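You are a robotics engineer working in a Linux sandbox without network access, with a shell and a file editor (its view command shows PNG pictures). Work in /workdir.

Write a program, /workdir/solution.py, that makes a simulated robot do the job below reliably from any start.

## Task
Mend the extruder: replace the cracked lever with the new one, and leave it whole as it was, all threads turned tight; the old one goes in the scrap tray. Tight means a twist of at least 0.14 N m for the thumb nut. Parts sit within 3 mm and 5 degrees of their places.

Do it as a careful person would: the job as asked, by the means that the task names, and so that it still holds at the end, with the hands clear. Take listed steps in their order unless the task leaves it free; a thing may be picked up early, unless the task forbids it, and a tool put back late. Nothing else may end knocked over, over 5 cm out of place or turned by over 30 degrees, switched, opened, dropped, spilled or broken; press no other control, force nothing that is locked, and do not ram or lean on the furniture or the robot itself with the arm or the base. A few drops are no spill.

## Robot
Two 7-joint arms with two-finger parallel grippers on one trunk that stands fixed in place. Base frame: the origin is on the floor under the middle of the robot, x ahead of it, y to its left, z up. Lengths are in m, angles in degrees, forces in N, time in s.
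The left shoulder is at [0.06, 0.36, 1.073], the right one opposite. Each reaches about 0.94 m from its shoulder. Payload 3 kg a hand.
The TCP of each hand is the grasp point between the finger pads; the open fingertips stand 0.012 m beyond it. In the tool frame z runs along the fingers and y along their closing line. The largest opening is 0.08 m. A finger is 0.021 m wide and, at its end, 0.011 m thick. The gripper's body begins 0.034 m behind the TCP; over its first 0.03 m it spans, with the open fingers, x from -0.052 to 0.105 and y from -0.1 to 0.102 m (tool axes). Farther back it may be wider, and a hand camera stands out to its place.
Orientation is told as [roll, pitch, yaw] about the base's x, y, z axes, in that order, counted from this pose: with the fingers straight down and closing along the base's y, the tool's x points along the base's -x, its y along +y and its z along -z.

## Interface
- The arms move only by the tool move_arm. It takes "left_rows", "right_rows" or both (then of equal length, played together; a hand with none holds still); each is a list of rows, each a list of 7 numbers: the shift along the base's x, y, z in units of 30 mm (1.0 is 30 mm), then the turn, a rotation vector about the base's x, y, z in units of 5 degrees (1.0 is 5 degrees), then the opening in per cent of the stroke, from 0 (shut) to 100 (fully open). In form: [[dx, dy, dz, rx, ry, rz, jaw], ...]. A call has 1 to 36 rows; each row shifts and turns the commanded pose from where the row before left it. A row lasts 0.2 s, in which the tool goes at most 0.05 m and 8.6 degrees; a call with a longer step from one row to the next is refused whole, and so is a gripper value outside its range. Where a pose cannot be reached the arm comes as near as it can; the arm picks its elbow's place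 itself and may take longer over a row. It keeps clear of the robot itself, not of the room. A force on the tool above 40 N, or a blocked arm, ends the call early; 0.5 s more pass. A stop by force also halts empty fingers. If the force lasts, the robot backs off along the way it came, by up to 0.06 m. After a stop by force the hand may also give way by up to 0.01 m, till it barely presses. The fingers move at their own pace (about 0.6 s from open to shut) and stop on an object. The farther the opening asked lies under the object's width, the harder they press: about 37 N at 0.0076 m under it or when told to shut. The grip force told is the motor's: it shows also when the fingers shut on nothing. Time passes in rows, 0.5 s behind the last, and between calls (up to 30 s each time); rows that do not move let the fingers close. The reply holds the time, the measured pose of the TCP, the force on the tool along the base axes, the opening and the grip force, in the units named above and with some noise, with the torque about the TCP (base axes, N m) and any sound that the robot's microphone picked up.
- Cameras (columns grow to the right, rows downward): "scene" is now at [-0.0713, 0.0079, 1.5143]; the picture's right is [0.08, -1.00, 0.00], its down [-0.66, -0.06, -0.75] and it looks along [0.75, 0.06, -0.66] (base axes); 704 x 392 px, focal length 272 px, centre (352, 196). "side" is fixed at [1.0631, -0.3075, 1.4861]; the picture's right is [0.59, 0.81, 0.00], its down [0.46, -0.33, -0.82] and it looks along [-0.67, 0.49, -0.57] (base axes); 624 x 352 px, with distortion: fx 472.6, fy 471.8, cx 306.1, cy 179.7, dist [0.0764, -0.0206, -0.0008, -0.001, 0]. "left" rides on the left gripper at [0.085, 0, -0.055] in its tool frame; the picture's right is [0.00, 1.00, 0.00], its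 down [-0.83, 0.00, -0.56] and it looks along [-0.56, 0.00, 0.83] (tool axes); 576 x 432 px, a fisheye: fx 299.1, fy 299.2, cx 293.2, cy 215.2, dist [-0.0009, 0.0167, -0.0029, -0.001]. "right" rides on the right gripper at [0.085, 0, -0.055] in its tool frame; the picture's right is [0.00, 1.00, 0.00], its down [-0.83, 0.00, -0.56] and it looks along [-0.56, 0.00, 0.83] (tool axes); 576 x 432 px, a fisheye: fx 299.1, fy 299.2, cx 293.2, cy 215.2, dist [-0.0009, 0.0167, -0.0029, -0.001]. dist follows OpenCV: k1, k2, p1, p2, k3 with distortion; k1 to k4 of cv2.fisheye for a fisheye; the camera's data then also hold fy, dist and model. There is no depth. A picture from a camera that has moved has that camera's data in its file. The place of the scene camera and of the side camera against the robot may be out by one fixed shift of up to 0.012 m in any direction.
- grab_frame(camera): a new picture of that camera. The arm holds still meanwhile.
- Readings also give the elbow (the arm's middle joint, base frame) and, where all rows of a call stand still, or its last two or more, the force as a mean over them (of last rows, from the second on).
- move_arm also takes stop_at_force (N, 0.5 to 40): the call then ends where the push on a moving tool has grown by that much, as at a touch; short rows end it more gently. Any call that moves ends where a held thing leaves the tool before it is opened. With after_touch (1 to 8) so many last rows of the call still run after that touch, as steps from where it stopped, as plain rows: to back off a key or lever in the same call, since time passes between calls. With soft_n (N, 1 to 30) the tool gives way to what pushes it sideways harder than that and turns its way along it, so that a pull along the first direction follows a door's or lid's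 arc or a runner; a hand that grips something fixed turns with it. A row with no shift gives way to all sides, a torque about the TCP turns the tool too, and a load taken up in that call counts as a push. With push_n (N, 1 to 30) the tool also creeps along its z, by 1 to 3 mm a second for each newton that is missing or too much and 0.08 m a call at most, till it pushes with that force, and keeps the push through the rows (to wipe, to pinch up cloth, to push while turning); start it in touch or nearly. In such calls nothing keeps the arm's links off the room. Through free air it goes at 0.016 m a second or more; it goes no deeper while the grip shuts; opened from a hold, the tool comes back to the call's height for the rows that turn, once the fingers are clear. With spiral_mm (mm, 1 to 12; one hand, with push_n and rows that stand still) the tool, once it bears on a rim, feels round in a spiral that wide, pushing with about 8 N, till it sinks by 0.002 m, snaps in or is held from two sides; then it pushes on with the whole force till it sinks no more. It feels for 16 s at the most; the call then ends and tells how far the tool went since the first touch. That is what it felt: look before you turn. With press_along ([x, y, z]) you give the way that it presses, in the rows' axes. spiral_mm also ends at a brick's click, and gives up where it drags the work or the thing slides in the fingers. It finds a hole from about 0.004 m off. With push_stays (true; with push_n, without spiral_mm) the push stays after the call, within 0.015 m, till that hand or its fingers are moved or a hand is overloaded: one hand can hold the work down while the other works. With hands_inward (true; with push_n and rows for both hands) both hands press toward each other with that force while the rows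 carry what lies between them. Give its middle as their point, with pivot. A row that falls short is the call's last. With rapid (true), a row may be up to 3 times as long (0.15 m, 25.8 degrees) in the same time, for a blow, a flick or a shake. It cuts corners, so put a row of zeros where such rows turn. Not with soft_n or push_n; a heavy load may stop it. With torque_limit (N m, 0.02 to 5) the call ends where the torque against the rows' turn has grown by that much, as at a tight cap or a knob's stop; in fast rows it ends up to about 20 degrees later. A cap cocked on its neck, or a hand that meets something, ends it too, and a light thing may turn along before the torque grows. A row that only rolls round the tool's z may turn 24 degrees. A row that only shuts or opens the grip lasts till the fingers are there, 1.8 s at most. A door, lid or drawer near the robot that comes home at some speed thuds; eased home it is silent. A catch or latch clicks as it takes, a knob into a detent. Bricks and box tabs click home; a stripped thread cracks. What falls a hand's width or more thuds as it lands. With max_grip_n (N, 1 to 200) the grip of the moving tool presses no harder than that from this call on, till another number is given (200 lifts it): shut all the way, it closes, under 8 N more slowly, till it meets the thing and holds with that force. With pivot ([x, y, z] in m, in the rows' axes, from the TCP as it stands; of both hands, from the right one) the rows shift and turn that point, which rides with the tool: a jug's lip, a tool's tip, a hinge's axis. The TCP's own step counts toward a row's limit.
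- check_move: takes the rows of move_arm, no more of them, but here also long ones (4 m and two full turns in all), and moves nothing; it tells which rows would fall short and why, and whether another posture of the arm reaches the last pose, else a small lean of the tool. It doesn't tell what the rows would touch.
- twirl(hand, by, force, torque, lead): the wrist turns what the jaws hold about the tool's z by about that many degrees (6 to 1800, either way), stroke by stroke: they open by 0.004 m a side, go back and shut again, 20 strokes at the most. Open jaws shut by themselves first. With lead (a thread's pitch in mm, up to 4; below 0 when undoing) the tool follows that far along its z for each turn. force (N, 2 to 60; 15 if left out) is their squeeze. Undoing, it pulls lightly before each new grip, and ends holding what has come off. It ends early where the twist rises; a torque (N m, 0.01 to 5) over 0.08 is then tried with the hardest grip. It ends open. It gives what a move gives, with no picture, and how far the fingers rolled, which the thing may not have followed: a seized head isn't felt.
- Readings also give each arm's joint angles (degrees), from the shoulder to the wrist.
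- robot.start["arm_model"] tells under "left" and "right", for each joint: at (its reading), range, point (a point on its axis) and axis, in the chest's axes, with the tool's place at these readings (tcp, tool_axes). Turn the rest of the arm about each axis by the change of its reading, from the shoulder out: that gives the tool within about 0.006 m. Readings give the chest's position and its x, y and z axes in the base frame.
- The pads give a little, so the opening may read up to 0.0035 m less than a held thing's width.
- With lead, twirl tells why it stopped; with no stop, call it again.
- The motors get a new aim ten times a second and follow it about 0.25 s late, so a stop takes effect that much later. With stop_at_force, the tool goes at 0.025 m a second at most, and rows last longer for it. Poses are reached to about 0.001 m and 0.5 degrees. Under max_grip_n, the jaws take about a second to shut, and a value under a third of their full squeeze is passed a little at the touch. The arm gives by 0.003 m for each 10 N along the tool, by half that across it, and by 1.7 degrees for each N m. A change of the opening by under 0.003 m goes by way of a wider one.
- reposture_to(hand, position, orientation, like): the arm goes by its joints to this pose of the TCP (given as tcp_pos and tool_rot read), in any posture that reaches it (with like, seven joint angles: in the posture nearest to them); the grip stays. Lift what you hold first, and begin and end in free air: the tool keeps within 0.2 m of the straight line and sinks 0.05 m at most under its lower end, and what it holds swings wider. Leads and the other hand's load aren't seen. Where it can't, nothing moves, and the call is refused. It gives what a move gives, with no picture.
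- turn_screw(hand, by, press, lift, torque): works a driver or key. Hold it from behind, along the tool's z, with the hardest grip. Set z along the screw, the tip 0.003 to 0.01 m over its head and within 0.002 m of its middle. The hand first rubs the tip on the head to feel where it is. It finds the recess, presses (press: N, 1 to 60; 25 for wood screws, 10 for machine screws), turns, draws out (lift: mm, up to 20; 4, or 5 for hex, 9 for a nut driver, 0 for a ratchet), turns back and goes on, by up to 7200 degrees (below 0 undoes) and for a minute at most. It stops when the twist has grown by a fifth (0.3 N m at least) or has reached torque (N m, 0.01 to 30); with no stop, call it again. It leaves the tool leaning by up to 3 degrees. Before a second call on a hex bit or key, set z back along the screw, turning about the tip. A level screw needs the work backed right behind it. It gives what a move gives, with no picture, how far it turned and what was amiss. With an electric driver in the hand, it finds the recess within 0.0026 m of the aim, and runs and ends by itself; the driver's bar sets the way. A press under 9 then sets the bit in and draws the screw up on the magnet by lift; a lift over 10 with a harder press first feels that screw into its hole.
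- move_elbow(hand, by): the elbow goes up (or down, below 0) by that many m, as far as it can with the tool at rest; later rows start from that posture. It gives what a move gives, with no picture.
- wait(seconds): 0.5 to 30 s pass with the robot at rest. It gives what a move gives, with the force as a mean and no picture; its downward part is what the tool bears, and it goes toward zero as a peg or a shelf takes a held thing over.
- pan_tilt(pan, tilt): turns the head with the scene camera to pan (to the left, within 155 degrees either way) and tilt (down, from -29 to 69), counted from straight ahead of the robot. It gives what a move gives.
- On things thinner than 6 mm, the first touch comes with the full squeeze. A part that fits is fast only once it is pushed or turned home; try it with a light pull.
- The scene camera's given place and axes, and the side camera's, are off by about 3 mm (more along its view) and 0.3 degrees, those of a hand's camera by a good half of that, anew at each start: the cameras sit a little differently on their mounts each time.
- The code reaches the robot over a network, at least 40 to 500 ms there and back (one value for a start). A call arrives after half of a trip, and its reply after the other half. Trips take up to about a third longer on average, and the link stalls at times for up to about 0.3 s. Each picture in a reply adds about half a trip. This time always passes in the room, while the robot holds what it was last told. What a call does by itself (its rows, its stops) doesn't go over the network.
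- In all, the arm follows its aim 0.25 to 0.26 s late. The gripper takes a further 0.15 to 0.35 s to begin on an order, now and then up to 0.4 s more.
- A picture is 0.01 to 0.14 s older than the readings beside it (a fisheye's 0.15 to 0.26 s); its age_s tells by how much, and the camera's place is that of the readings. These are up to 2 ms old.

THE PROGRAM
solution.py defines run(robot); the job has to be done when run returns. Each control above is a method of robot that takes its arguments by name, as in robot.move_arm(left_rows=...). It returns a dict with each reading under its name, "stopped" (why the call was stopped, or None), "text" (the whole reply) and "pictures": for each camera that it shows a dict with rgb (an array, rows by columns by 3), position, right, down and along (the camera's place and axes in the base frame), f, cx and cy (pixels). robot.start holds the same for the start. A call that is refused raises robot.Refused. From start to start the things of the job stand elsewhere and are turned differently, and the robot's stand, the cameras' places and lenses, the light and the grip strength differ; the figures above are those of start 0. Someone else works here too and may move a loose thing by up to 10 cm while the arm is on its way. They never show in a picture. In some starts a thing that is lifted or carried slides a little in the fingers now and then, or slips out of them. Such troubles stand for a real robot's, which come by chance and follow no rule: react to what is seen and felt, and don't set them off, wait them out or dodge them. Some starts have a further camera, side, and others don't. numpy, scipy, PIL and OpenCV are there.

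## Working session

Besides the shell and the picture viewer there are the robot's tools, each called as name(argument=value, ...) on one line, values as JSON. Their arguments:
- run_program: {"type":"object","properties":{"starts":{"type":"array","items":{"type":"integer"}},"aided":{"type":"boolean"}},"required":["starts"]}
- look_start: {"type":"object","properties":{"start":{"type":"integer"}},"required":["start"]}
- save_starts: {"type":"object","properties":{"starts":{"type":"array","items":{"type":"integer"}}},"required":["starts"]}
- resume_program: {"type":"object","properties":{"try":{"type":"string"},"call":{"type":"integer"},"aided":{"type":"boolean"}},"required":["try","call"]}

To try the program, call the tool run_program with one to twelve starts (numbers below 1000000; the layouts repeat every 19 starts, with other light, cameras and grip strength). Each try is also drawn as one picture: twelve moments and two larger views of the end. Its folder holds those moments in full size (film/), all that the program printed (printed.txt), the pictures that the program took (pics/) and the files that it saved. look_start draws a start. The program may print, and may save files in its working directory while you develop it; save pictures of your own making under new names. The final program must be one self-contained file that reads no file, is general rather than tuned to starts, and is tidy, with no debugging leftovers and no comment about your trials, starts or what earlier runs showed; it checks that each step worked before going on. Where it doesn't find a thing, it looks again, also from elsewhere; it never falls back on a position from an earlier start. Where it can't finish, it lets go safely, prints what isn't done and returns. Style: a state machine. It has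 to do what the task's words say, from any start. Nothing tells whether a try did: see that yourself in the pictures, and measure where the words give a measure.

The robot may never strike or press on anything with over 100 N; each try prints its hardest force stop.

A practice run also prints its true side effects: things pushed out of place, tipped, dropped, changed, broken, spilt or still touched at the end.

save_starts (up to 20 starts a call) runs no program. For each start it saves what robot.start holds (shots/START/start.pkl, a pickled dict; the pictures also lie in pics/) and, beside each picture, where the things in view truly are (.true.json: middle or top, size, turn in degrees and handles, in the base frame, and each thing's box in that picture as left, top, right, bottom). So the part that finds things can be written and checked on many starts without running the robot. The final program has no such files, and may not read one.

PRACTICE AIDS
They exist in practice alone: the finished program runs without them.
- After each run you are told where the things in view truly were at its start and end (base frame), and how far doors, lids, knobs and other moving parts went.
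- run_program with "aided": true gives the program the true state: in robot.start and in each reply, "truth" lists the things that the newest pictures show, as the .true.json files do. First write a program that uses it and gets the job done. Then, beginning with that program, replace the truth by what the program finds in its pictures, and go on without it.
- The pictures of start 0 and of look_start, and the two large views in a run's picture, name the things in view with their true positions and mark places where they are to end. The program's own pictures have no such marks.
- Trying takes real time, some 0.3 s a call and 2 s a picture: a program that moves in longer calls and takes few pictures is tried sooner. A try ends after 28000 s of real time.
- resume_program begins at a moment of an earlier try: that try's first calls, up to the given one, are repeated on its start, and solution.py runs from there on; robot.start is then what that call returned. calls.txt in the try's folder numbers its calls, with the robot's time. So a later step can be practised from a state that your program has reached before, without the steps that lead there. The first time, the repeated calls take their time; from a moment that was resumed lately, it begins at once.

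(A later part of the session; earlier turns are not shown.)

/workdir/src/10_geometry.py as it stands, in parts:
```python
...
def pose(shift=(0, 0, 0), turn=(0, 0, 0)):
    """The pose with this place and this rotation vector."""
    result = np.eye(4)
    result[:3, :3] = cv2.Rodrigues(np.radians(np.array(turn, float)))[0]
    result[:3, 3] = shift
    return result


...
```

run_program(starts=[44,45,46,47,48,49,63,64,65,66,67,68])

```text
start 44: the program ran to its end; ended at 916 s after 516 calls; force stops 1, the hardest at 40 N; side effects: none; picture: runs/022_start44/film.png
truly, at the start (base frame, m): new lever middle [0.467, -0.15, 0.906], turned -44.0 degrees; extruder cover middle [0.595, -0.058, 0.975], turned -135.0 degrees; drive gear middle [0.593, -0.055, 0.96], turned -135.0 degrees; thumb nut middle [0.605, -0.025, 0.979], turned -135.0 degrees; thumb nut middle [0.563, -0.068, 0.979], turned -135.0 degrees; cracked lever middle [0.592, -0.08, 0.96], turned -135.0 degrees; scrap tray top [0.602, -0.165, 0.904], turned -138.0 degrees; glass cleaner bottle trigger middle [0.807, -0.523, 1.08], turned to -0.0 degrees (shut 0.0, open 20.0); cleaning cloth middle [0.725, -0.332, 0.901]; scrap tray middle [0.602, -0.165, 0.911], turned -138.0 degrees; glass cleaner bottle middle [0.82, -0.495, 1.012], turned 65.0 degrees; printed cube middle [0.76, -0.173, 0.91], turned 13.0 degrees; printed cube middle [0.803, -0.216, 0.91], turned 50.0 degrees; printed knob middle [0.866, -0.265, 0.913], turned 87.0 degrees; printed block middle [0.884, -0.389, 0.917], turned -135.0 degrees; sanding block middle [0.827, -0.148, 0.915], turned -55.0 degrees
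truly, at the end (base frame, m): new lever middle [0.592, -0.08, 0.96], turned -135.0 degrees; extruder cover middle [0.595, -0.058, 0.975], turned -135.0 degrees; drive gear middle [0.593, -0.055, 0.96], turned -135.0 degrees; thumb nut middle [0.605, -0.025, 0.979], turned -50.0 degrees; thumb nut middle [0.563, -0.068, 0.979], turned -82.0 degrees; cracked lever middle [0.601, -0.163, 0.91], turned -139.0 degrees; scrap tray top [0.602, -0.165, 0.904], turned -138.0 degrees
truly, parts that move: glass cleaner bottle trigger turns from 0 (shut) to 20 (open) degrees: -0 at the start, -0 to -0 on the way, -0 at the end
DROP #147 cover uv [-17.   3.  96.]
  found #165 uv [-10.  14.  75.] lean 0 
DROP #213 new lever uv [104. -12.  83.]
  found #234 uv [118. -20.   6.] lean 0 
Setback (fit the new lever): the new lever is not where it was
  found #258 uv [102. -78.   6.] lean 0 
DROP #373 thumb nut uv [-86. -37.  85.]
  found #394 uv [-85. -35.   6.] lean 0 
DROP #422 thumb nut uv [-84. -36.  36.]
  found #443 uv [-91. -39.   6.] lean 0 
The extruder is mended.

start 45: the program ran to its end; ended at 709 s after 376 calls; force stops 0; side effects: none; picture: runs/022_start45/film.png
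truly, at the start (base frame, m): new lever middle [0.711, 0.047, 0.906], turned -43.0 degrees; extruder cover middle [0.631, 0.119, 0.975], turned -135.0 degrees; thumb nut middle [0.641, 0.151, 0.979], turned -135.0 degrees; thumb nut middle [0.598, 0.109, 0.979], turned -135.0 degrees; cracked lever middle [0.627, 0.097, 0.96], turned -135.0 degrees; scrap tray top [0.547, 0.018, 0.904], turned -9.0 degrees; glass cleaner bottle trigger middle [0.843, -0.346, 1.08], turned to -0.0 degrees (shut 0.0, open 20.0); cleaning cloth middle [0.76, -0.155, 0.901]; glass cleaner bottle middle [0.856, -0.318, 1.012], turned 65.0 degrees; scrap tray middle [0.547, 0.018, 0.911], turned -9.0 degrees; printed cube middle [0.795, 0.004, 0.91], turned 13.0 degrees; printed cube middle [0.838, -0.039, 0.91], turned 50.0 degrees; printed knob middle [0.902, -0.088, 0.913], turned 87.0 degrees; printed block middle [0.919, -0.212, 0.917], turned -135.0 degrees; wing nut middle [0.979, -0.401, 1.117], turned -128.0 degrees; sanding block middle [0.863, 0.028, 0.915], turned -55.0 degrees
truly, at the end (base frame, m): new lever middle [0.627, 0.097, 0.96], turned -136.0 degrees; extruder cover middle [0.63, 0.119, 0.975], turned -135.0 degrees; drive gear middle [0.628, 0.122, 0.96], turned -135.0 degrees; thumb nut middle [0.641, 0.151, 0.979], turned -75.0 degrees; thumb nut middle [0.598, 0.109, 0.979], turned 127.0 degrees; cracked lever middle [0.548, 0.019, 0.91], turned 171.0 degrees; scrap tray top [0.547, 0.018, 0.904], turned -9.0 degrees; measuring jug middle [0.637, -0.65, 1.032], turned 15.0 degrees
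truly, parts that move: glass cleaner bottle trigger turns from 0 (shut) to 20 (open) degrees: -0 at the start, -0 to -0 on the way, -0 at the end
DROP #198 cover uv [-66. -10.  96.]
  found #216 uv [-85. -12.  18.] lean 0 
DROP #306 thumb nut uv [ 30. -16.  99.]
  found #324 uv [ 30. -16.  81.] lean 0 (30, -16, 73)
The extruder is mended.

start 46: the program ran to its end; ended at 563 s after 248 calls; force stops 0; side effects: none; picture: runs/022_start46/film.png
truly, at the start (base frame, m): new lever middle [0.552, -0.028, 0.906], turned -2.0 degrees; extruder cover middle [0.666, 0.084, 0.975], turned -135.0 degrees; thumb nut middle [0.676, 0.116, 0.979], turned -135.0 degrees; thumb nut middle [0.634, 0.074, 0.979], turned -135.0 degrees; cracked lever middle [0.663, 0.062, 0.96], turned -135.0 degrees; scrap tray top [0.72, -0.03, 0.904], turned -135.0 degrees; cleaning cloth middle [0.796, -0.191, 0.901]; glass cleaner bottle trigger middle [0.878, -0.381, 1.08], turned to -0.0 degrees (shut 0.0, open 20.0); scrap tray middle [0.72, -0.03, 0.911], turned -135.0 degrees; glass cleaner bottle middle [0.891, -0.353, 1.012], turned 65.0 degrees; printed cube middle [0.831, -0.032, 0.91], turned 13.0 degrees; printed cube middle [0.873, -0.074, 0.91], turned 50.0 degrees; printed knob middle [0.937, -0.124, 0.913], turned 87.0 degrees; sanding block middle [0.898, -0.007, 0.915], turned -55.0 degrees; printed block middle [0.955, -0.247, 0.917], turned -135.0 degrees
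truly, at the end (base frame, m): new lever middle [0.552, -0.028, 0.906], turned -2.0 degrees; extruder cover middle [0.788, 0.244, 0.908], turned -60.0 degrees; drive gear middle [0.663, 0.086, 0.96], turned -135.0 degrees; thumb nut middle [0.548, 0.037, 0.906], turned -108.0 degrees; thumb nut middle [0.725, 0.196, 0.906], turned 162.0 degrees; cracked lever middle [0.644, 0.04, 0.944], turned -136.0 degrees; scrap tray top [0.72, -0.03, 0.904], turned -135.0 degrees; printed bracket middle [0.937, 0.06, 0.92], turned -61.0 degrees; scrap tray middle [0.72, -0.03, 0.911], turned -135.0 degrees; printed cube middle [0.831, -0.032, 0.91], turned 13.0 degrees; sanding block middle [0.898, -0.007, 0.915], turned -55.0 degrees; printed gear middle [0.986, 0.11, 0.904], turned -135.0 degrees; printed cube middle [0.873, -0.074, 0.91], turned 50.0 degrees; printed gear middle [1.029, 0.046, 0.904], turned -98.0 degrees; printed bracket middle [0.997, -0.028, 0.92], turned -24.0 degrees; plywood coaster middle [1.075, 0.169, 0.909], turned -133.0 degrees
truly, parts that move: glass cleaner bottle trigger turns from 0 (shut) to 20 (open) degrees: -0 at the start, -0 to -0 on the way, -0 at the end
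Setback (lift off the cover): the cover has slipped out
  found #158 uv [-200.  -28.    8.] lean 0 
DROP #167 cracked lever uv [26. 48. 82.]
  found #185 uv [23. 12. 64.] lean 54 
NOT FOUND cracked lever
TIME CAP

start 47: the program ran to its end; ended at 1465 s after 685 calls; force stops 0; side effects: none; picture: runs/022_start47/film.png
truly, at the start (base frame, m): new lever middle [0.58, 0.118, 0.906], turned -108.0 degrees; extruder cover middle [0.631, 0.048, 0.975], turned -135.0 degrees; drive gear middle [0.628, 0.051, 0.96], turned -135.0 degrees; thumb nut middle [0.641, 0.081, 0.979], turned -135.0 degrees; thumb nut middle [0.598, 0.038, 0.979], turned -135.0 degrees; cracked lever middle [0.627, 0.026, 0.96], turned -135.0 degrees; scrap tray top [0.639, -0.075, 0.904], turned -143.0 degrees; cleaning cloth middle [0.76, -0.226, 0.901]; glass cleaner bottle middle [0.856, -0.389, 1.012], turned 65.0 degrees; scrap tray middle [0.639, -0.075, 0.911], turned -143.0 degrees; printed cube middle [0.838, -0.11, 0.91], turned 50.0 degrees; printed cube middle [0.795, -0.067, 0.91], turned 13.0 degrees; printed block middle [0.919, -0.283, 0.917], turned -135.0 degrees; printed knob middle [0.902, -0.159, 0.913], turned 87.0 degrees; wing nut middle [0.979, -0.472, 1.117], turned -128.0 degrees; sanding block middle [0.863, -0.042, 0.915], turned -55.0 degrees
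truly, at the end (base frame, m): 
DROP #123 thumb nut uv [ -6. -24.  98.]
  found #141 uv [ 17. -18.  80.] lean 0 
Setback (undo the thumb nuts): the thumb nut is not where it was
  found #161 uv [ 17. -18.  80.] lean 0 
DROP #172 thumb nut uv [-126.  -54.   37.]
  found #193 uv [-130.  -59.    6.] lean 0 
DROP #202 cover uv [-120.  -11.   54.]
  found #223 uv [-116.  -11.    8.] lean 0 
DROP #269 new lever uv [18. 13. 85.]
  found #287 uv [29. 14. 65.] lean 36 
  found #311 uv [92. 18.  6.] lean 0 
Setback (tighten the thumb nuts): the thumb nut does not take its thread
Setback (tighten the thumb nuts): the thumb nut does not take its thread
Setback (tighten the thumb nuts): the thumb nut does not take its thread
Setback (tighten the thumb nuts): the thumb nut does not take its thread
Setback (tighten the thumb nuts): the thumb nut does not take its thread
Setback (tighten the thumb nuts): the thumb nut does not take its thread
Not done: tighten the thumb nuts; inspect the work

start 48: the program ran to its end; ended at 1163 s after 568 calls; force stops 0; side effects: none; picture: runs/022_start48/film.png
truly, at the start (base frame, m): new lever middle [0.79, 0.159, 0.906], turned 0.0 degrees; extruder cover middle [0.701, 0.048, 0.975], turned -135.0 degrees; thumb nut middle [0.711, 0.081, 0.979], turned -135.0 degrees; thumb nut middle [0.669, 0.038, 0.979], turned -135.0 degrees; cracked lever middle [0.698, 0.026, 0.96], turned -135.0 degrees; scrap tray top [0.739, -0.062, 0.904], turned 52.0 degrees; scrap tray middle [0.739, -0.062, 0.911], turned 52.0 degrees; glass cleaner bottle trigger middle [0.913, -0.417, 1.08], turned to -0.0 degrees (shut 0.0, open 20.0); cleaning cloth middle [0.831, -0.226, 0.901]
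truly, at the end (base frame, m): new lever middle [0.698, 0.027, 0.96], turned -135.0 degrees; extruder cover middle [0.702, 0.048, 0.975], turned -135.0 degrees; drive gear middle [0.699, 0.051, 0.96], turned -135.0 degrees; thumb nut middle [0.711, 0.081, 0.979], turned -152.0 degrees; thumb nut middle [0.669, 0.038, 0.979], turned -72.0 degrees; cracked lever middle [0.743, -0.062, 0.91], turned -128.0 degrees; scrap tray top [0.741, -0.064, 0.904], turned 53.0 degrees
truly, parts that move: glass cleaner bottle trigger turns from 0 (shut) to 20 (open) degrees: -0 at the start, -0 to -0 on the way, -0 at the end
DROP #200 new lever uv [-14.   7.  92.]
  found #219 uv [-97.  46.   6.] lean 180 
Setback (fit the new lever): the fingers missed the new lever
DROP #250 new lever uv [-65. -85. 174.]
  found #270 uv [-13. -89.   6.] lean 180 
DROP #319 new lever uv [18. 13. 85.]
  found #339 uv [80.  9.  8.] lean 78 
  found #362 uv [93. 18. 12.] lean 92 
DROP #375 new lever uv [-68. -89. 147.]
  found #396 uv [-61. -67.   6.] lean 0 
The extruder is mended.

start 49: the program ran to its end; ended at 882 s after 479 calls; force stops 0; side effects: none; picture: runs/022_start49/film.png
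truly, at the start (base frame, m): new lever middle [0.651, 0.08, 0.906], turned -44.0 degrees; extruder cover middle [0.595, 0.013, 0.975], turned -135.0 degrees; thumb nut middle [0.605, 0.045, 0.979], turned -135.0 degrees; thumb nut middle [0.563, 0.003, 0.979], turned -135.0 degrees; cracked lever middle [0.592, -0.009, 0.96], turned -135.0 degrees; scrap tray top [0.518, -0.084, 0.904], turned 83.0 degrees; scrap tray middle [0.518, -0.084, 0.911], turned 83.0 degrees; glass cleaner bottle trigger middle [0.807, -0.452, 1.08], turned to -0.0 degrees (shut 0.0, open 20.0); cleaning cloth middle [0.725, -0.261, 0.901]; printed cube middle [0.76, -0.102, 0.91], turned 13.0 degrees; printed cube middle [0.803, -0.145, 0.91], turned 50.0 degrees; glass cleaner bottle middle [0.82, -0.424, 1.012], turned 65.0 degrees; sanding block middle [0.827, -0.078, 0.915], turned -55.0 degrees; printed knob middle [0.866, -0.194, 0.913], turned 87.0 degrees
truly, at the end (base frame, m): new lever middle [0.592, -0.009, 0.96], turned -136.0 degrees; extruder cover middle [0.596, 0.013, 0.975], turned -135.0 degrees; thumb nut middle [0.605, 0.045, 0.979], turned -65.0 degrees; thumb nut middle [0.563, 0.003, 0.979], turned 162.0 degrees; cracked lever middle [0.517, -0.082, 0.91], turned -97.0 degrees; scrap tray top [0.518, -0.084, 0.904], turned 83.0 degrees
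truly, parts that move: glass cleaner bottle trigger turns from 0 (shut) to 20 (open) degrees: -0 at the start, -0 to -0 on the way, -0 at the end
DROP #123 thumb nut uv [ 30. -15. 100.]
  found #141 uv [ 30. -16.  81.] lean 0 (30, -16, 73)
DROP #151 thumb nut uv [ -4.  -9. 100.]
  found #169 uv [  6. -11.  78.] lean 0 
DROP #177 thumb nut uv [  5. -11. 100.]
  found #195 uv [  5. -11.  79.] lean 0 
DROP #279 new lever uv [-78.  -7.  74.]
  found #300 uv [-80.  -9.   6.] lean 0 
The extruder is mended.

start 63: the program ran to its end; ended at 1386 s after 707 calls; force stops 0; side effects: sf nut1 is still touched; picture: runs/022_start63/film.png
truly, at the start (base frame, m): new lever middle [0.467, -0.15, 0.906], turned -44.0 degrees; extruder cover middle [0.595, -0.058, 0.975], turned -135.0 degrees; drive gear middle [0.593, -0.055, 0.96], turned -135.0 degrees; thumb nut middle [0.605, -0.025, 0.979], turned -135.0 degrees; thumb nut middle [0.563, -0.068, 0.979], turned -135.0 degrees; cracked lever middle [0.592, -0.08, 0.96], turned -135.0 degrees; scrap tray top [0.602, -0.165, 0.904], turned -138.0 degrees; glass cleaner bottle trigger middle [0.807, -0.523, 1.08], turned to -0.0 degrees (shut 0.0, open 20.0); scrap tray middle [0.602, -0.165, 0.911], turned -138.0 degrees; cleaning cloth middle [0.725, -0.332, 0.901]; printed cube middle [0.76, -0.173, 0.91], turned 13.0 degrees; glass cleaner bottle middle [0.82, -0.495, 1.012], turned 65.0 degrees; printed cube middle [0.803, -0.216, 0.91], turned 50.0 degrees; printed knob middle [0.866, -0.265, 0.913], turned 87.0 degrees; sanding block middle [0.827, -0.148, 0.915], turned -55.0 degrees; printed bracket middle [0.866, -0.081, 0.92], turned -61.0 degrees
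truly, at the end (base frame, m): new lever middle [0.592, -0.08, 0.96], turned -135.0 degrees; extruder cover middle [0.596, -0.058, 0.975], turned -135.0 degrees; drive gear middle [0.593, -0.055, 0.96], turned -135.0 degrees; thumb nut middle [0.605, -0.025, 0.979], turned -89.0 degrees; thumb nut middle [0.392, -0.402, 1.237], turned -36.0 degrees; cracked lever middle [0.6, -0.164, 0.91], turned -138.0 degrees; scrap tray top [0.602, -0.165, 0.904], turned -138.0 degrees
truly, parts that move: glass cleaner bottle trigger turns from 0 (shut) to 20 (open) degrees: -0 at the start, -0 to -0 on the way, -0 at the end
DROP #72 thumb nut uv [-32.  -1. 100.]
  found #90 uv [-30. -16.  82.] lean 0 (-30, -16, 73)
Setback (undo the thumb nuts): stopped in row 20 (right hand): the held thing left the tool; the commanded pos
  found #128 uv [-54. 112.   6.] lean 0 
DROP #172 thumb nut uv [-52. -33.  94.]
  found #193 uv [-130.  -44.    6.] lean 0 
DROP #204 cover uv [-1.  0. 96.]
  found #222 uv [-0. -0. 75.] lean 0 (0, 0, 67)
DROP #272 new lever uv [18. 13. 85.]
  found #290 uv [29. 14. 62.] lean 12 
Setback (refit the cover): stopped in row 9 (right hand): the held thing left the tool; the commanded pose is 
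  found #343 uv [-139.   63.    8.] lean 0 
Setback (tighten the thumb nuts): the thumb nut is not where it was
  found #441 uv [-130.  -44.    6.] lean 0 
Setback (tighten the thumb nuts): the thumb nut does not take its thread
Setback (tighten the thumb nuts): the thumb nut does not take its thread
Setback (tighten the thumb nuts): the thumb nut does not take its thread
Setback (tighten the thumb nuts): the thumb nut does not take its thread
Setback (tighten the thumb nuts): the thumb nut does not take its thread
Setback (withdraw): the thumb nut does not come to rest there
Setback (withdraw): the thumb nut does not come to rest there
Setback (withdraw): the thumb nut does not come to rest there
Setback (withdraw): the thumb nut does not come to rest there
Setback (withdraw): the thumb nut does not come to rest there
Not done: tighten the thumb nuts; inspect the work

start 64: the program ran to its end; ended at 609 s after 310 calls; force stops 0; side effects: sf nut0 is still touched; picture: runs/022_start64/film.png
truly, at the start (base frame, m): new lever middle [0.711, 0.047, 0.906], turned -43.0 degrees; extruder cover middle [0.631, 0.119, 0.975], turned -135.0 degrees; thumb nut middle [0.641, 0.151, 0.979], turned -135.0 degrees; thumb nut middle [0.598, 0.109, 0.979], turned -135.0 degrees; cracked lever middle [0.627, 0.097, 0.96], turned -135.0 degrees; scrap tray top [0.547, 0.018, 0.904], turned -9.0 degrees; scrap tray middle [0.547, 0.018, 0.911], turned -9.0 degrees; cleaning cloth middle [0.76, -0.155, 0.901]; glass cleaner bottle trigger middle [0.843, -0.346, 1.08], turned to -0.0 degrees (shut 0.0, open 20.0); printed cube middle [0.795, 0.004, 0.91], turned 13.0 degrees; printed cube middle [0.838, -0.039, 0.91], turned 50.0 degrees; glass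 cleaner bottle middle [0.856, -0.318, 1.012], turned 65.0 degrees; printed knob middle [0.902, -0.088, 0.913], turned 87.0 degrees; sanding block middle [0.863, 0.028, 0.915], turned -55.0 degrees; printed block middle [0.919, -0.212, 0.917], turned -135.0 degrees
truly, at the end (base frame, m): new lever middle [0.627, 0.097, 0.96], turned -135.0 degrees; extruder cover middle [0.63, 0.119, 0.975], turned -135.0 degrees; thumb nut middle [0.389, 0.399, 1.252], turned 118.0 degrees; thumb nut middle [0.682, 0.233, 0.906], turned 162.0 degrees; cracked lever middle [0.55, 0.016, 0.91], turned 171.0 degrees; scrap tray top [0.546, 0.016, 0.904], turned -9.0 degrees; measuring jug middle [0.637, -0.65, 1.032], turned 15.0 degrees
truly, parts that move: glass cleaner bottle trigger turns from 0 (shut) to 20 (open) degrees: -0 at the start, -0 to -0 on the way, -0 at the end; clip lever turns from 0 (shut) to 35 (open) degrees: -0 at the start, -0 to -0 on the way, -0 at the end
DROP #71 thumb nut uv [-30. -16.  94.]
  found #92 uv [-242.  -83.    9.] lean 90 
DROP #169 cracked lever uv [81. 13. 82.]
  found #187 uv [116.  25.  20.] lean 164 
DROP #195 cracked lever uv [132.  16.  44.]
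  found #216 uv [130.  16.  10.] lean 180 
DROP #225 new lever uv [ 7. 61. 70.]
  found #246 uv [ 0. 73.  6.] lean 0 
Setback (tighten the thumb nuts): there is no way to move the thumb nut
Setback (tighten the thumb nuts): there is no way to move the thumb nut
Setback (tighten the thumb nuts): there is no way to move the thumb nut
Setback (tighten the thumb nuts): there is no way to move the thumb nut
Setback (tighten the thumb nuts): there is no way to move the thumb nut
Setback (tighten the thumb nuts): there is no way to move the thumb nut
Setback (withdraw): there is no way to move the thumb nut
Setback (withdraw): there is no way to move the thumb nut
Setback (withdraw): there is no way to move the thumb nut
Setback (withdraw): there is no way to move the thumb nut
Setback (withdraw): there is no way to move the thumb nut
Not done: tighten the thumb nuts; inspect the work

start 65: the program ran to its end; ended at 539 s after 318 calls; force stops 0; side effects: none; picture: runs/022_start65/film.png
truly, at the start (base frame, m): new lever middle [0.552, -0.028, 0.906], turned -2.0 degrees; extruder cover middle [0.666, 0.083, 0.975], turned -135.0 degrees; thumb nut middle [0.676, 0.116, 0.979], turned -135.0 degrees; thumb nut middle [0.634, 0.074, 0.979], turned -135.0 degrees; cracked lever middle [0.663, 0.061, 0.96], turned -135.0 degrees; scrap tray top [0.72, -0.03, 0.904], turned -135.0 degrees; scrap tray middle [0.72, -0.03, 0.911], turned -135.0 degrees; glass cleaner bottle trigger middle [0.878, -0.381, 1.08], turned to -0.0 degrees (shut 0.0, open 20.0); cleaning cloth middle [0.796, -0.191, 0.901]
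truly, at the end (base frame, m): new lever middle [0.663, 0.061, 0.96], turned -135.0 degrees; extruder cover middle [0.666, 0.084, 0.975], turned -135.0 degrees; drive gear middle [0.663, 0.086, 0.96], turned -135.0 degrees; thumb nut middle [0.676, 0.116, 0.979], turned -64.0 degrees; thumb nut middle [0.634, 0.074, 0.979], turned 39.0 degrees; cracked lever middle [0.719, -0.027, 0.91], turned -135.0 degrees; scrap tray top [0.72, -0.03, 0.904], turned -135.0 degrees
truly, parts that move: glass cleaner bottle trigger turns from 0 (shut) to 20 (open) degrees: -0 at the start, -0 to -0 on the way, -0 at the end
The extruder is mended.

start 66: the program ran to its end; ended at 861 s after 471 calls; force stops 0; side effects: none; picture: runs/022_start66/film.png
truly, at the start (base frame, m): new lever middle [0.58, 0.118, 0.906], turned -108.0 degrees; extruder cover middle [0.631, 0.048, 0.975], turned -135.0 degrees; thumb nut middle [0.641, 0.081, 0.979], turned -135.0 degrees; thumb nut middle [0.598, 0.038, 0.979], turned -135.0 degrees; cracked lever middle [0.627, 0.026, 0.96], turned -135.0 degrees; scrap tray top [0.639, -0.074, 0.904], turned -143.0 degrees; scrap tray middle [0.639, -0.074, 0.911], turned -143.0 degrees; cleaning cloth middle [0.76, -0.226, 0.901]; glass cleaner bottle trigger middle [0.843, -0.417, 1.08], turned to -0.0 degrees (shut 0.0, open 20.0); printed cube middle [0.796, -0.067, 0.91], turned 13.0 degrees; glass cleaner bottle middle [0.856, -0.389, 1.012], turned 65.0 degrees
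truly, at the end (base frame, m): new lever middle [0.627, 0.026, 0.96], turned -135.0 degrees; extruder cover middle [0.631, 0.048, 0.975], turned -136.0 degrees; drive gear middle [0.628, 0.051, 0.96], turned -135.0 degrees; thumb nut middle [0.641, 0.081, 0.979], turned 8.0 degrees; thumb nut middle [0.598, 0.038, 0.979], turned -122.0 degrees; cracked lever middle [0.64, -0.071, 0.91], turned -143.0 degrees; scrap tray top [0.639, -0.075, 0.904], turned -143.0 degrees
truly, parts that move: glass cleaner bottle trigger turns from 0 (shut) to 20 (open) degrees: -0 at the start, -0 to -0 on the way, -0 at the end
DROP #66 thumb nut uv [-45. -21.  98.]
  found #84 uv [-30. -16.  82.] lean 0 (-30, -16, 73)
Setback (undo the thumb nuts): stopped in row 4 (left hand): the force on the tool changed by as much as was a
DROP #103 thumb nut uv [-73. -29.  89.]
  found #124 uv [-65. -25.   6.] lean 0 
DROP #165 thumb nut uv [ 30. -16.  97.]
  found #183 uv [ 30. -16.  82.] lean 0 (30, -16, 73)
DROP #205 thumb nut uv [ 30. -16.  97.]
  found #223 uv [ 30. -16.  82.] lean 0 (30, -16, 73)
The extruder is mended.

start 67: the program ran to its end; ended at 843 s after 389 calls; force stops 0; side effects: none; picture: runs/022_start67/film.png
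truly, at the start (base frame, m): new lever middle [0.79, 0.159, 0.906], turned 0.0 degrees; extruder cover middle [0.701, 0.048, 0.975], turned -135.0 degrees; thumb nut middle [0.711, 0.081, 0.979], turned -135.0 degrees; thumb nut middle [0.669, 0.038, 0.979], turned -135.0 degrees; cracked lever middle [0.698, 0.026, 0.96], turned -135.0 degrees; scrap tray top [0.739, -0.062, 0.904], turned 52.0 degrees
truly, at the end (base frame, m): new lever middle [0.698, 0.026, 0.96], turned -135.0 degrees; extruder cover middle [0.669, 0.036, 0.971], turned -132.0 degrees; thumb nut middle [0.578, 0.006, 0.906], turned -138.0 degrees; thumb nut middle [0.593, -0.059, 0.906], turned -68.0 degrees; cracked lever middle [0.739, -0.06, 0.91], turned -129.0 degrees; scrap tray top [0.739, -0.062, 0.904], turned 52.0 degrees
DROP #120 thumb nut uv [ 29. -16.  98.]
  found #138 uv [ 30. -16.  82.] lean 0 (30, -16, 73)
DROP #171 cover uv [118. -36.  55.]
  found #189 uv [121. -35.  19.] lean 15 
DROP #261 cover uv [15. -4. 96.]
  found #280 uv [ 32. -15.  70.] lean 23 
Setback (refit the cover): the fingers missed the cover
  found #304 uv [ 32. -15.  71.] lean 23 
Setback (refit the cover): the fingers missed the cover
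  found #328 uv [ 32. -15.  70.] lean 23 
Setback (refit the cover): the fingers missed the cover
  found #354 uv [ 32. -15.  71.] lean 23 
Setback (refit the cover): the fingers missed the cover
  found #379 uv [ 32. -15.  71.] lean 23 
Setback (refit the cover): the fingers missed the cover
Not done: refit the cover; tighten the thumb nuts; inspect the work

start 68: the program ran to its end; ended at 811 s after 460 calls; force stops 0; side effects: none; picture: runs/022_start68/film.png
truly, at the start (base frame, m): new lever middle [0.651, 0.08, 0.906], turned -44.0 degrees; extruder cover middle [0.595, 0.013, 0.975], turned -135.0 degrees; drive gear middle [0.593, 0.016, 0.96], turned -135.0 degrees; thumb nut middle [0.605, 0.045, 0.979], turned -135.0 degrees; thumb nut middle [0.563, 0.003, 0.979], turned -135.0 degrees; cracked lever middle [0.592, -0.009, 0.96], turned -135.0 degrees; scrap tray top [0.518, -0.084, 0.904], turned 83.0 degrees; cleaning cloth middle [0.725, -0.261, 0.901]; glass cleaner bottle trigger middle [0.807, -0.452, 1.08], turned to -0.0 degrees (shut 0.0, open 20.0); printed cube middle [0.76, -0.103, 0.91], turned 13.0 degrees; scrap tray middle [0.518, -0.084, 0.911], turned 83.0 degrees; printed cube middle [0.803, -0.145, 0.91], turned 50.0 degrees; glass cleaner bottle middle [0.82, -0.424, 1.012], turned 65.0 degrees; sanding block middle [0.827, -0.078, 0.915], turned -55.0 degrees; printed knob middle [0.866, -0.194, 0.913], turned 87.0 degrees; printed block middle [0.884, -0.318, 0.917], turned -135.0 degrees
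truly, at the end (base frame, m): new lever middle [0.593, -0.01, 0.96], turned -134.0 degrees; extruder cover middle [0.671, -0.26, 0.91], turned -115.0 degrees; drive gear middle [0.593, 0.016, 0.96], turned -135.0 degrees; thumb nut middle [0.623, 0.075, 0.906], turned -60.0 degrees; thumb nut middle [0.635, 0.13, 0.906], turned 20.0 degrees; cracked lever middle [0.516, -0.081, 0.91], turned -97.0 degrees; scrap tray top [0.518, -0.084, 0.904], turned 83.0 degrees
truly, parts that move: glass cleaner bottle trigger turns from 0 (shut) to 20 (open) degrees: -0 at the start, -0 to -0 on the way, -0 at the end
DROP #70 thumb nut uv [-78. -25.  66.]
  found #91 uv [-64. -25.   6.] lean 0 
DROP #136 thumb nut uv [-23. -23.  97.]
  found #154 uv [  1. -19.  78.] lean 0 
DROP #164 thumb nut uv [-80. -30.  87.]
  found #182 uv [-73. -30.  17.] lean 0 
DROP #192 cover uv [-1.  1. 97.]
  found #213 uv [-10. 118.   6.] lean 163 
Setback (refit the cover): the fingers missed the cover
  found #313 uv [-10. 118.   6.] lean 163 
Setback (refit the cover): the fingers missed the cover
  found #345 uv [-10. 117.   6.] lean 163 
Setback (refit the cover): the fingers missed the cover
  found #378 uv [-10. 118.   5.] lean 163 
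Setback (refit the cover): the fingers missed the cover
  found #412 uv [-13. 103.   6.] lean 163 
Setback (refit the cover): the fingers missed the cover
  found #446 uv [-15.  98.   6.] lean 163 
Setback (refit the cover): stopped in row 32 (left hand): the held thing left the tool; the commanded pose is 
Not done: refit the cover; tighten the thumb nuts; inspect the work
```

```bash
cd /workdir; cat > dev/tr.sh <<'EOF'
#!/bin/bash
# usage: tr.sh run from to [width]
awk -v a=$2 -v b=$3 '/^#[0-9]+/{n=substr($1,2)+0} n>=a&&n<=b' /workdir/runs/$1/trace.txt | grep -v "go<rise\|look<\|^   saved\|recognise<examine\|examine<hunt\|go<travel<view" | sed 's/; the commanded pose.*//; s/the force on the tool changed by as much as was asked/FORCE/; s/<carry_out//; s/ j3 -\?[0-9]*//; s/  */ /g' | cut -c1-${4:-190}
EOF
chmod +x dev/tr.sh; grep -n "does not take" runs/022_start47/trace.txt | head -2; grep -n "^Tighten" runs/022_start47/trace.txt | head -1; awk '/^Tighten/{f=1} f&&/^#/{print $1; exit}' runs/022_start47/trace.txt;  awk '/^#/{n=$1} /does not take/{print n}' runs/022_start47/trace.txt runs/022_start63/trace.txt
```

```text
660:Setback (tighten the thumb nuts): the thumb nut does not take its thread
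713:Setback (tighten the thumb nuts): the thumb nut does not take its thread
542:Tighten the thumb nuts
#356
#457
#499
#545
#587
#630
#672
#492
#534
#575
#620
#660
```

```bash
cd /workdir; dev/tr.sh 022_start47 405 440; echo; dev/tr.sh 022_start63 441 475
```

```text
#406 798.5 L go<travel<take n7 d[ 40.53 101.72 -0.17] r57 | [ 682.4 182.9 1024.2] [-0.2, -0.3, -70.4] F[-0.6, -0.7, 0.9] T-0.02 g29.9/0 j7 -52
#407 800.4 L go<travel<take n6 d[ -1.27 -0.28 -81.41] r0 | [680.3 183.2 944. ] [0.0, 0.2, -70.4] F[-0.3, 0.2, 0.8] T0.05 g29.9/0 j7 -50
 fit recognise<sight<take grey q 0.62 e 0.3 at [681.52 183.04 906.83] yaw 1.8 lean 0.0 moved [ 0.39 0.42 0.04 -0.02 -0.02 0.01]
#410 804.0 L go<take n6 d[ 1.02 -0.36 -29.07] r0 | [681. 180.7 915.3] [0.0, 0.2, -69.9] F[0.6, 0.6, 0.4] T0.02 g29.9/0 j7 -49
#411 805.2 L shift<align<take n2 d[0.52 2.34 0. ] r0 | [681.4 183.7 915.2] [0.0, 0.2, -69.9] F[-0.5, -0.8, 0.3] T0.0 g29.9/0 j7 -49
#412 806.3 L shift<align<take n2 d[ 0.12 -0.66 0. ] r0 | [682.2 183.2 914. ] [0.0, 0.2, -69.9] F[0.7, 0.4, -0.2] T0.0 g29.9/0 j7 -49
#413 807.6 L shift<set_fingers<take n1 d[0. 0. 0.] r0 | [682.2 183.3 914.1] [0.0, 0.2, -69.9] F[0.08, 0.0, 0.22] T-0.01 g19.1/36 j7 -49
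#414 809.1 L shift<take n4 d[ 0. 0. 20.] r0 | [681.7 182.8 935.1] [0.0, 0.2, -69.9] F[-0.4, 0.1, -0.2] T0.02 g19.1/36 j7 -49
 plan direct thumb nut 0.0s cost 0.1 left grip [ 0.03 -0.09 13.17] lean [0. 0. 0.] yaw -72 -> uv [ 30. -16. 99.] 108
#415 813.8 L carry<hover<fit_nuts n18 d[ -83.26 -144.39 71.8 ] r-29 | [ 599. 37.5 1007.1] [0.1, -0.1, -99.1] F[0.7, 0.5, -0.7] T-0.01 g19.1/36 j7 -63
 fit check_hold<hover<fit_nuts grey q 0.54 e 0.1 at [ 598.96 37.04 1000.16] yaw -27.1 lean 0.2 moved [-0.74 -0.03 -0.22 0.01 -0.08 -0. ]
 fit check_hold<hover<fit_nuts grey q 0.77 e 0.6 at [ 599.2 38.94 1001.21] yaw -27.0 lean 3.2 moved [ 1.54 -0.1 -1.27 0.02 -3.08 -0.03]
#418 820.5 L roll<start_thread<fit_nuts n21 d[0.31 1.78 0. ] r166 | [ 599.2 41.4 1007.2] [-0.2, -0.3, 66.4] F[0.0, -0.2, 0.1] T0.02 g19.1/36 j7 98
#419 822.0 L go<centre_over<start_thread n4 d[ -0.21 -1.43 -13.16] r0 | [598.8 39.6 994. ] [0.3, 3.2, 66.9] F[0.2, 0.3, 0.1] T0.02 g19.1/36 j7 96
#420 823.5 L shift<sink<start_thread n9 d[ 0. 0. -10.46] r0 | [598.9 39.4 990.8] [0.3, 3.2, 66.9] F[0.1, 0.2, 1.1] T0.01 g19.1/36 j7 96 STOP stopped in row 4 (left hand): FORCE
#421 824.7 L shift<sink<start_thread n7 d[ 0. 0. -7.26] r0 | [598.8 39.4 990.8] [0.3, 3.2, 66.9] F[-0.1, 0.1, 0.6] T0.02 g19.1/36 j7 96 STOP stopped in row 2 (left hand): FORCE
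#422 825.6 L shift<start_thread<fit_nuts n1 d[ 0. 0. -0.8] r0 | [598.9 39.4 990.7] [0.2, 3.2, 66.8] F[-0.4, 0.1, 2.9] T0.02 g19.1/36 j7 96
#423 833.4 L roll<stroke<start_thread n35 d[-1.86 -0.56 0. ] r-284 | [596.7 38.5 991. ] [0.3, 3.0, 142.4] F[0.8, -0.1, 2.6] T0.0 g19.1/36 j7 -176
#424 835.3 L shift<is_held_back<start_thread n6 d[0. 0. 8.] r0 | [597.3 39. 998.3] [0.2, 3.2, 142.4] F[-0.5, 0.1, 0.2] T0.02 g19.1/36 j7 -176
 fit check_hold<start_thread<fit_nuts grey q 0.77 e 0.6 at [598.15 38.43 992.38] yaw -145.6 lean 0.2 moved [-0.62 -0.06 -0.02 -0. 0.05 -0.01]
 fit check_hold<start_thread<fit_nuts grey q 0.76 e 0.6 at [599.18 37.6 993.3 ] yaw -145.6 lean 1.5 moved [ 0.61 -0.03 -0.84 0.01 1.42 -0.01]
#427 844.8 L roll<start_thread<fit_nuts n35 d[1.21 0.42 0. ] r279 | [598.2 38.7 997.9] [0.4, 3.1, 60.9] F[-0.5, -0.7, 0.1] T0.0 g19.1/36 j7 90
#428 845.7 L go<centre_over<start_thread n1 d[ 0.57 0.7 -3.84] r-0 | [598.5 38.7 995.2] [-0.1, 2.9, 61.3] F[-0.7, -0.3, -0.3] T0.0 g19.1/36 j7 91
#429 846.8 L shift<align<centre_over n2 d[0.23 0.69 0. ] r0 | [598.5 39.8 995. ] [-0.1, 2.9, 61.3] F[0.3, 0.0, 0.5] T0.0 g19.1/36 j7 91
#430 848.8 L shift<sink<start_thread n10 d[ 0. 0. -11.44] r0 | [598.3 41. 990.9] [0.0, 2.9, 61.3] F[0.3, 0.0, 0.3] T-0.04 g19.1/36 j7 90 STOP stopped in row 6 (left hand): FORCE
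#431 850.0 L shift<sink<start_thread n7 d[ 0. 0. -7.34] r0 | [598.3 40.9 990.9] [0.0, 2.9, 61.3] F[0.4, 0.3, 0.3] T0.01 g19.1/37 j7 90 STOP stopped in row 3 (left hand): FORCE
#432 850.9 L shift<start_thread<fit_nuts n1 d[ 0. 0. -0.8] r0 | [598.3 40.9 990.9] [-0.1, 2.9, 61.3] F[-1.6, -0.2, 0.9] T0.01 g19.1/36 j7 90
#433 858.6 L roll<stroke<start_thread n35 d[-1.11 -0.47 0. ] r-280 | [597.8 39.9 991. ] [-0.1, 3.2, 141.6] F[-0.1, -0.5, 4.4] T-0.01 g19.1/36 j7 -176
#434 860.6 L shift<is_held_back<start_thread n6 d[0. 0. 8.] r0 | [597.1 40.4 997.7] [-0.2, 3.2, 141.8] F[-0.6, 0.7, -0.2] T0.0 g19.1/36 j7 -176
 fit check_hold<start_thread<fit_nuts grey q 0.77 e 0.6 at [598.29 39.84 991.78] yaw -146.1 lean 0.3 moved [ 0.32 -0.11 0.02 -0. 0.05 -0.01]
 fit check_hold<start_thread<fit_nuts grey q 0.77 e 0.6 at [598.53 39.62 991.97] yaw -146.1 lean 0.9 moved [ 0.58 -0.09 -0.14 -0.01 0.74 -0.01]
#437 870.0 L roll<start_thread<fit_nuts n35 d[1.57 0.74 0. ] r279 | [598.9 40.4 997.3] [0.0, 3.0, 60.7] F[0.3, 0.0, -0.5] T-0.02 g19.1/36 j7 90
#438 871.0 L go<centre_over<start_thread n1 d[-0.07 -0.67 -3.24] r0 | [599.1 40.4 994.3] [0.1, 3.1, 60.6] F[0.5, 0.0, 0.1] T-0.02 g19.1/36 j7 90
#439 872.1 L shift<align<centre_over n2 d[-0.24 -0.66 0. ] r0 | [598.8 39.6 994.4] [0.1, 3.1, 60.6] F[0.1, -0.5, 0.2] T0.0 g19.1/36 j7 90
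#440 873.8 L shift<sink<start_thread n10 d[ 0. 0. -10.84] r0 | [598.9 39.3 990.8] [0.1, 3.1, 60.6] F[-0.1, 0.2, 0.9] T0.02 g19.1/36 j7 90 STOP stopped in row 5 (left hand): FORCE

 plan direct thumb nut 0.0s cost 1.3 right grip [ 0. 0. 14.] lean [0. 0. 0.] yaw 108 -> uv [ 30. -16. 99.] 108
#443 787.9 R go<travel<take n17 d[-36.4 20.48 0.17] r137 | [ 655.6 64.7 1024.7] [-0.3, 0.3, 107.5] F[-0.9, -0.2, 0.2] T0.0 g30.5/0 j7 -65
#444 789.8 R go<travel<take n6 d[ 0.6 -0.52 -82.58] r-0 | [655.6 64.6 942.5] [0.0, -0.4, 107.2] F[1.0, -0.2, -0.3] T0.03 g30.5/0 j7 -64
 fit recognise<sight<take grey q 0.59 e 0.2 at [656.64 63.4 906.16] yaw -0.5 lean 0.0 moved [ 0.44 -0.78 0.05 0.03 0.01 0.18]
#447 792.1 R go<take n1 d[ 1.04 -1.11 -0.64] r0 | [657.7 63.6 941.8] [0.3, 0.0, 107.2] F[-0.3, 0.0, 0.7] T0.01 g30.5/0 j7 -64
#448 794.0 R go<take n6 d[ -1.06 -0.21 -27.64] r0 | [655.7 62.3 914. ] [-0.2, 0.3, 107.7] F[-0.2, -0.2, -0.3] T-0.01 g30.5/0 j7 -64
#449 795.0 R shift<align<take n2 d[0.94 1.09 0. ] r0 | [657.2 64.1 913.7] [-0.1, 0.3, 107.7] F[0.3, -0.7, 0.6] T0.01 g30.5/0 j7 -64
#450 796.1 R shift<align<take n2 d[-0.56 -0.71 0. ] r0 | [656.2 63.2 914.3] [-0.2, 0.3, 107.7] F[-0.1, -0.3, -0.1] T0.0 g30.5/0 j7 -64
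#451 797.3 R shift<set_fingers<take n1 d[0. 0. 0.] r0 | [656.1 63.3 914.2] [-0.1, 0.3, 107.7] F[-0.06, -0.05, 0.01] T0.02 g19.1/36 j7 -64
#452 798.8 R shift<take n4 d[ 0. 0. 20.] r0 | [655.8 63.5 934.6] [-0.1, 0.3, 107.7] F[1.1, 0.8, -0.4] T0.0 g19.1/36 j7 -64
 plan direct thumb nut 0.0s cost 0.0 right grip [ 0.02 -0.05 14.14] lean [0. 0. 0.] yaw 108 -> uv [ 30. -16. 99.] 108
#453 803.0 R carry<hover<fit_nuts n16 d[ -92.96 -131.93 72.61] r-27 | [ 564. -69.3 1006. ] [0.0, -0.1, 81.0] F[0.9, -0.1, 0.3] T0.0 g19.1/36 j7 -48
 fit check_hold<hover<fit_nuts grey q 0.57 e 0.2 at [564.22 -69.05 998.23] yaw -27.0 lean 0.3 moved [-0.28 -0.05 -0.07 0.01 -0.04 0.01]
 fit check_hold<hover<fit_nuts grey q 0.63 e 0.3 at [563.96 -70.05 999.4 ] yaw -27.0 lean 3.6 moved [ 1.22 0.05 -1.23 0.02 -3.41 0.01]
 fit check_hold<hover<fit_nuts grey q 0.54 e 0.1 at [563.76 -71.5 999.87] yaw -27.0 lean 1.0 moved [ 2.03 0.02 -1.71 0.02 -8.81 -0. ]
 fit check_hold<hover<fit_nuts grey q 0.64 e 0.3 at [564.16 -68.6 998.9 ] yaw -26.8 lean 8.6 moved [ 0.47 0.07 -0.64 -0.01 1.58 0.01]
 fit check_hold<hover<fit_nuts grey q 0.34 e -0.4 at [563.49 -73.26 999.2 ] yaw -25.8 lean 21.7 moved [ 0.94 0.01 -0.48 0. -3.06 -0. ]
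 fit check_hold<hover<fit_nuts grey q 0.52 e 0.0 at [564.69 -65.98 998.7 ] yaw -25.7 lean 22.9 moved [-0.25 -0.03 0.12 0. 2.29 -0.01]
 fit check_hold<hover<fit_nuts grey q 0.15 e -0.6 at [563.11 -75.7 999.87] yaw -21.8 lean 45.5 moved [ 0.61 0. 0.69 0.01 0.74 -0.01]
 fit check_hold<hover<fit_nuts grey q 0.39 e -0.3 at [ 565.01 -63.97 1000.52] yaw -21.9 lean 45.3 moved [ 0.32 -0.04 0.09 0.01 -0.12 0. ]
#456 809.4 R roll<start_thread<fit_nuts n18 d[0.48 0.57 0. ] r141 | [ 564.3 -68.6 1006.7] [0.0, -0.2, -138.7] F[-0.8, 0.4, -0.7] T-0.01 g19.1/36 j7 -186
#457 810.7 R go<centre_over<start_thread n3 d[ -1.17 0.39 -11.06] r0 | [562.7 -68.6 996.7] [-0.2, 0.1, -138.4] F[-0.5, -0.5, 0.4] T-0.03 g19.1/36 j7 -187
#458 812.6 R shift<sink<start_thread n10 d[ 0. 0. -11.56] r0 | [563.2 -68. 990.4] [-0.2, 0.0, -138.4] F[-0.3, 1.1, 0.2] T0.01 g19.1/36 j7 -186 STOP stopped in row 7 (right hand): FORCE
#459 813.5 R shift<start_thread<fit_nuts n1 d[ 0. 0. -0.8] r0 | [563.2 -68.1 990.5] [-0.2, 0.0, -138.4] F[0.8, 0.1, -0.3] T0.0 g19.1/36 j7 -186
#460 821.4 R roll<stroke<start_thread n36 d[-0.35 0.21 0. ] r-289 | [562.4 -67.6 989.9] [-0.1, 0.0, -67.1] F[0.1, 2.2, 0.9] T-0.01 g19.1/36 j7 98
#461 823.2 R shift<is_held_back<start_thread n6 d[0. 0. 8.] r0 | [563.2 -68.1 996.8] [-0.1, 0.0, -67.7] F[-0.3, -0.4, -0.2] T0.02 g19.1/36 j7 99
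 fit check_hold<start_thread<fit_nuts grey q 0.39 e -0.3 at [563.5 -69.08 988.64] yaw -175.6 lean 0.1 moved [-0.68 -0.03 -0.11 0. -0.02 -0.01]
 fit check_hold<start_thread<fit_nuts grey q 0.53 e 0.1 at [563.05 -67.76 990.26] yaw -175.6 lean 4.3 moved [ 1.3 0.05 -1.69 -0. -4.24 0.02]
 fit check_hold<start_thread<fit_nuts grey q 0.53 e 0.1 at [562.56 -66.55 991.12] yaw -175.6 lean 2.4 moved [ 2.35 0.06 -2.57 -0.02 -12.35 0.02]
 fit check_hold<start_thread<fit_nuts grey q 0.56 e 0.2 at [563.5 -68.96 989.5 ] yaw -175.5 lean 6.2 moved [ 0.29 0.02 -0.88 -0. 3.84 0.01]
 fit check_hold<start_thread<fit_nuts grey q 0.18 e -0.8 at [561.71 -64.64 988.08] yaw -174.0 lean 25.0 moved [ 0.65 0.01 1.06 0. 0.06 -0. ]
 fit check_hold<start_thread<fit_nuts grey q 0.35 e -0.4 at [565.06 -72.72 988.77] yaw -174.3 lean 22.5 moved [-1.6 0.03 0.5 0.01 2.59 -0.01]
 fit check_hold<start_thread<fit_nuts grey q 0.29 e -0.4 at [561.12 -63.18 990.99] yaw -170.0 lean 47.4 moved [-0.38 0.01 -0.09 -0. 2.48 -0.01]
 fit check_hold<start_thread<fit_nuts grey q 0.21 e -0.7 at [565.81 -74.54 990.58] yaw -170.5 lean 45.1 moved [-1. 0.02 0.55 -0. -0.01 -0. ]
#464 833.2 R roll<start_thread<fit_nuts n36 d[ 1.77 -0.51 0. ] r288 | [565.5 -68.6 997.9] [-0.3, -0.2, -140.4] F[-0.2, 0.0, -0.2] T0.03 g19.1/36 j7 -185
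#465 834.2 R go<centre_over<start_thread n2 d[-2.52 0.28 -3.17] r0 | [561.7 -68.4 995.3] [0.3, 6.3, -139.9] F[-0.5, 0.0, -0.2] T0.01 g19.1/36 j7 -187
#466 835.3 R shift<align<centre_over n2 d[1.22 0.11 0. ] r0 | [563.4 -68.6 994. ] [0.3, 6.2, -139.9] F[-0.3, -0.1, 0.2] T-0.03 g19.1/36 j7 -187
#467 837.1 R shift<sink<start_thread n9 d[ 0. 0. -9.77] r0 | [563.4 -68.3 991. ] [0.3, 6.2, -139.9] F[-0.1, 0.2, 0.2] T0.02 g19.1/36 j7 -186 STOP stopped in row 6 (right hand): FORCE
#468 838.3 R shift<sink<start_thread n6 d[ 0. 0. -6.77] r0 | [563.4 -68.2 991. ] [0.3, 6.2, -139.9] F[-0.3, 0.2, -0.7] T0.03 g19.1/36 j7 -186 STOP stopped in row 2 (right hand): FORCE
#469 839.1 R shift<start_thread<fit_nuts n1 d[ 0. 0. -0.8] r0 | [563.4 -68.2 990.8] [0.3, 6.2, -139.9] F[-1.0, 0.3, 2.6] T0.01 g19.1/36 j7 -186
#470 847.0 R roll<stroke<start_thread n36 d[-0.16 0. 0. ] r-289 | [563.2 -68.4 989.8] [0.2, 6.4, -69.0] F[0.6, 0.3, -0.3] T0.0 g19.1/36 j7 93
#471 848.8 R shift<is_held_back<start_thread n6 d[0. 0. 8.] r0 | [563.4 -68. 997.8] [0.2, 6.4, -69.4] F[-0.3, -0.3, 0.2] T-0.01 g19.1/36 j7 94
 fit check_hold<start_thread<fit_nuts grey q 0.53 e 0.1 at [563.36 -68.4 990.48] yaw -177.5 lean 0.3 moved [-0.25 -0.17 -0.07 0. 0.02 0.01]
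 fit check_hold<start_thread<fit_nuts grey q 0.58 e 0.2 at [562.81 -66.94 991.76] yaw -177.5 lean 1.7 moved [ 1.26 -0.16 -1.19 0. 1.54 0.03]
 fit check_hold<start_thread<fit_nuts grey q 0.54 e 0.1 at [562.44 -65.83 992.66] yaw -177.4 lean 3.8 moved [ 2.27 -0.12 -1.98 -0.01 -6.4 0.03]
 fit check_hold<start_thread<fit_nuts grey q 0.52 e 0.0 at [563.46 -68.64 990.45] yaw -177.5 lean 2.1 moved [-0.23 -0.16 -0.02 0.01 7.72 0.02]
 fit check_hold<start_thread<fit_nuts grey q 0.31 e -0.4 at [561.93 -64.04 994.01] yaw -177.2 lean 10.6 moved [ 3.4 0.04 -3.12 -0.01 -14.55 0.01]
 fit check_hold<start_thread<fit_nuts grey q 0.31 e -0.5 at [564.76 -71.94 990.8 ] yaw -176.0 lean 24.0 moved [-1.15 -0.1 0.19 -0. 0.77 0.02]
 fit check_hold<start_thread<fit_nuts grey q 0.17 e -0.5 at [561.63 -63.69 992.32] yaw -172.4 lean 44.6 moved [-0.28 -0.11 0.05 0.03 -0.64 -0.07]
 fit check_hold<start_thread<fit_nuts grey q 0.22 e -0.7 at [565.52 -73.84 992.16] yaw -172.4 lean 45.0 moved [-1.1 -0.05 0.36 -0. -0.23 0.01]
#474 858.3 R roll<start_thread<fit_nuts n35 d[ 0.34 -0.32 0. ] r283 | [563.7 -68.1 997.8] [0.3, 6.3, -146.8] F[-0.8, -1.2, 0.5] T-0.02 g19.1/36 j7 -179
#475 859.1 R go<centre_over<start_thread n1 d[-0.41 -0.24 -3.11] r-0 | [563.3 -68.1 994.7] [0.3, 6.3, -146.8] F[0.1, 0.6, 0.4] T0.01 g19.1/36 j7 -179
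```

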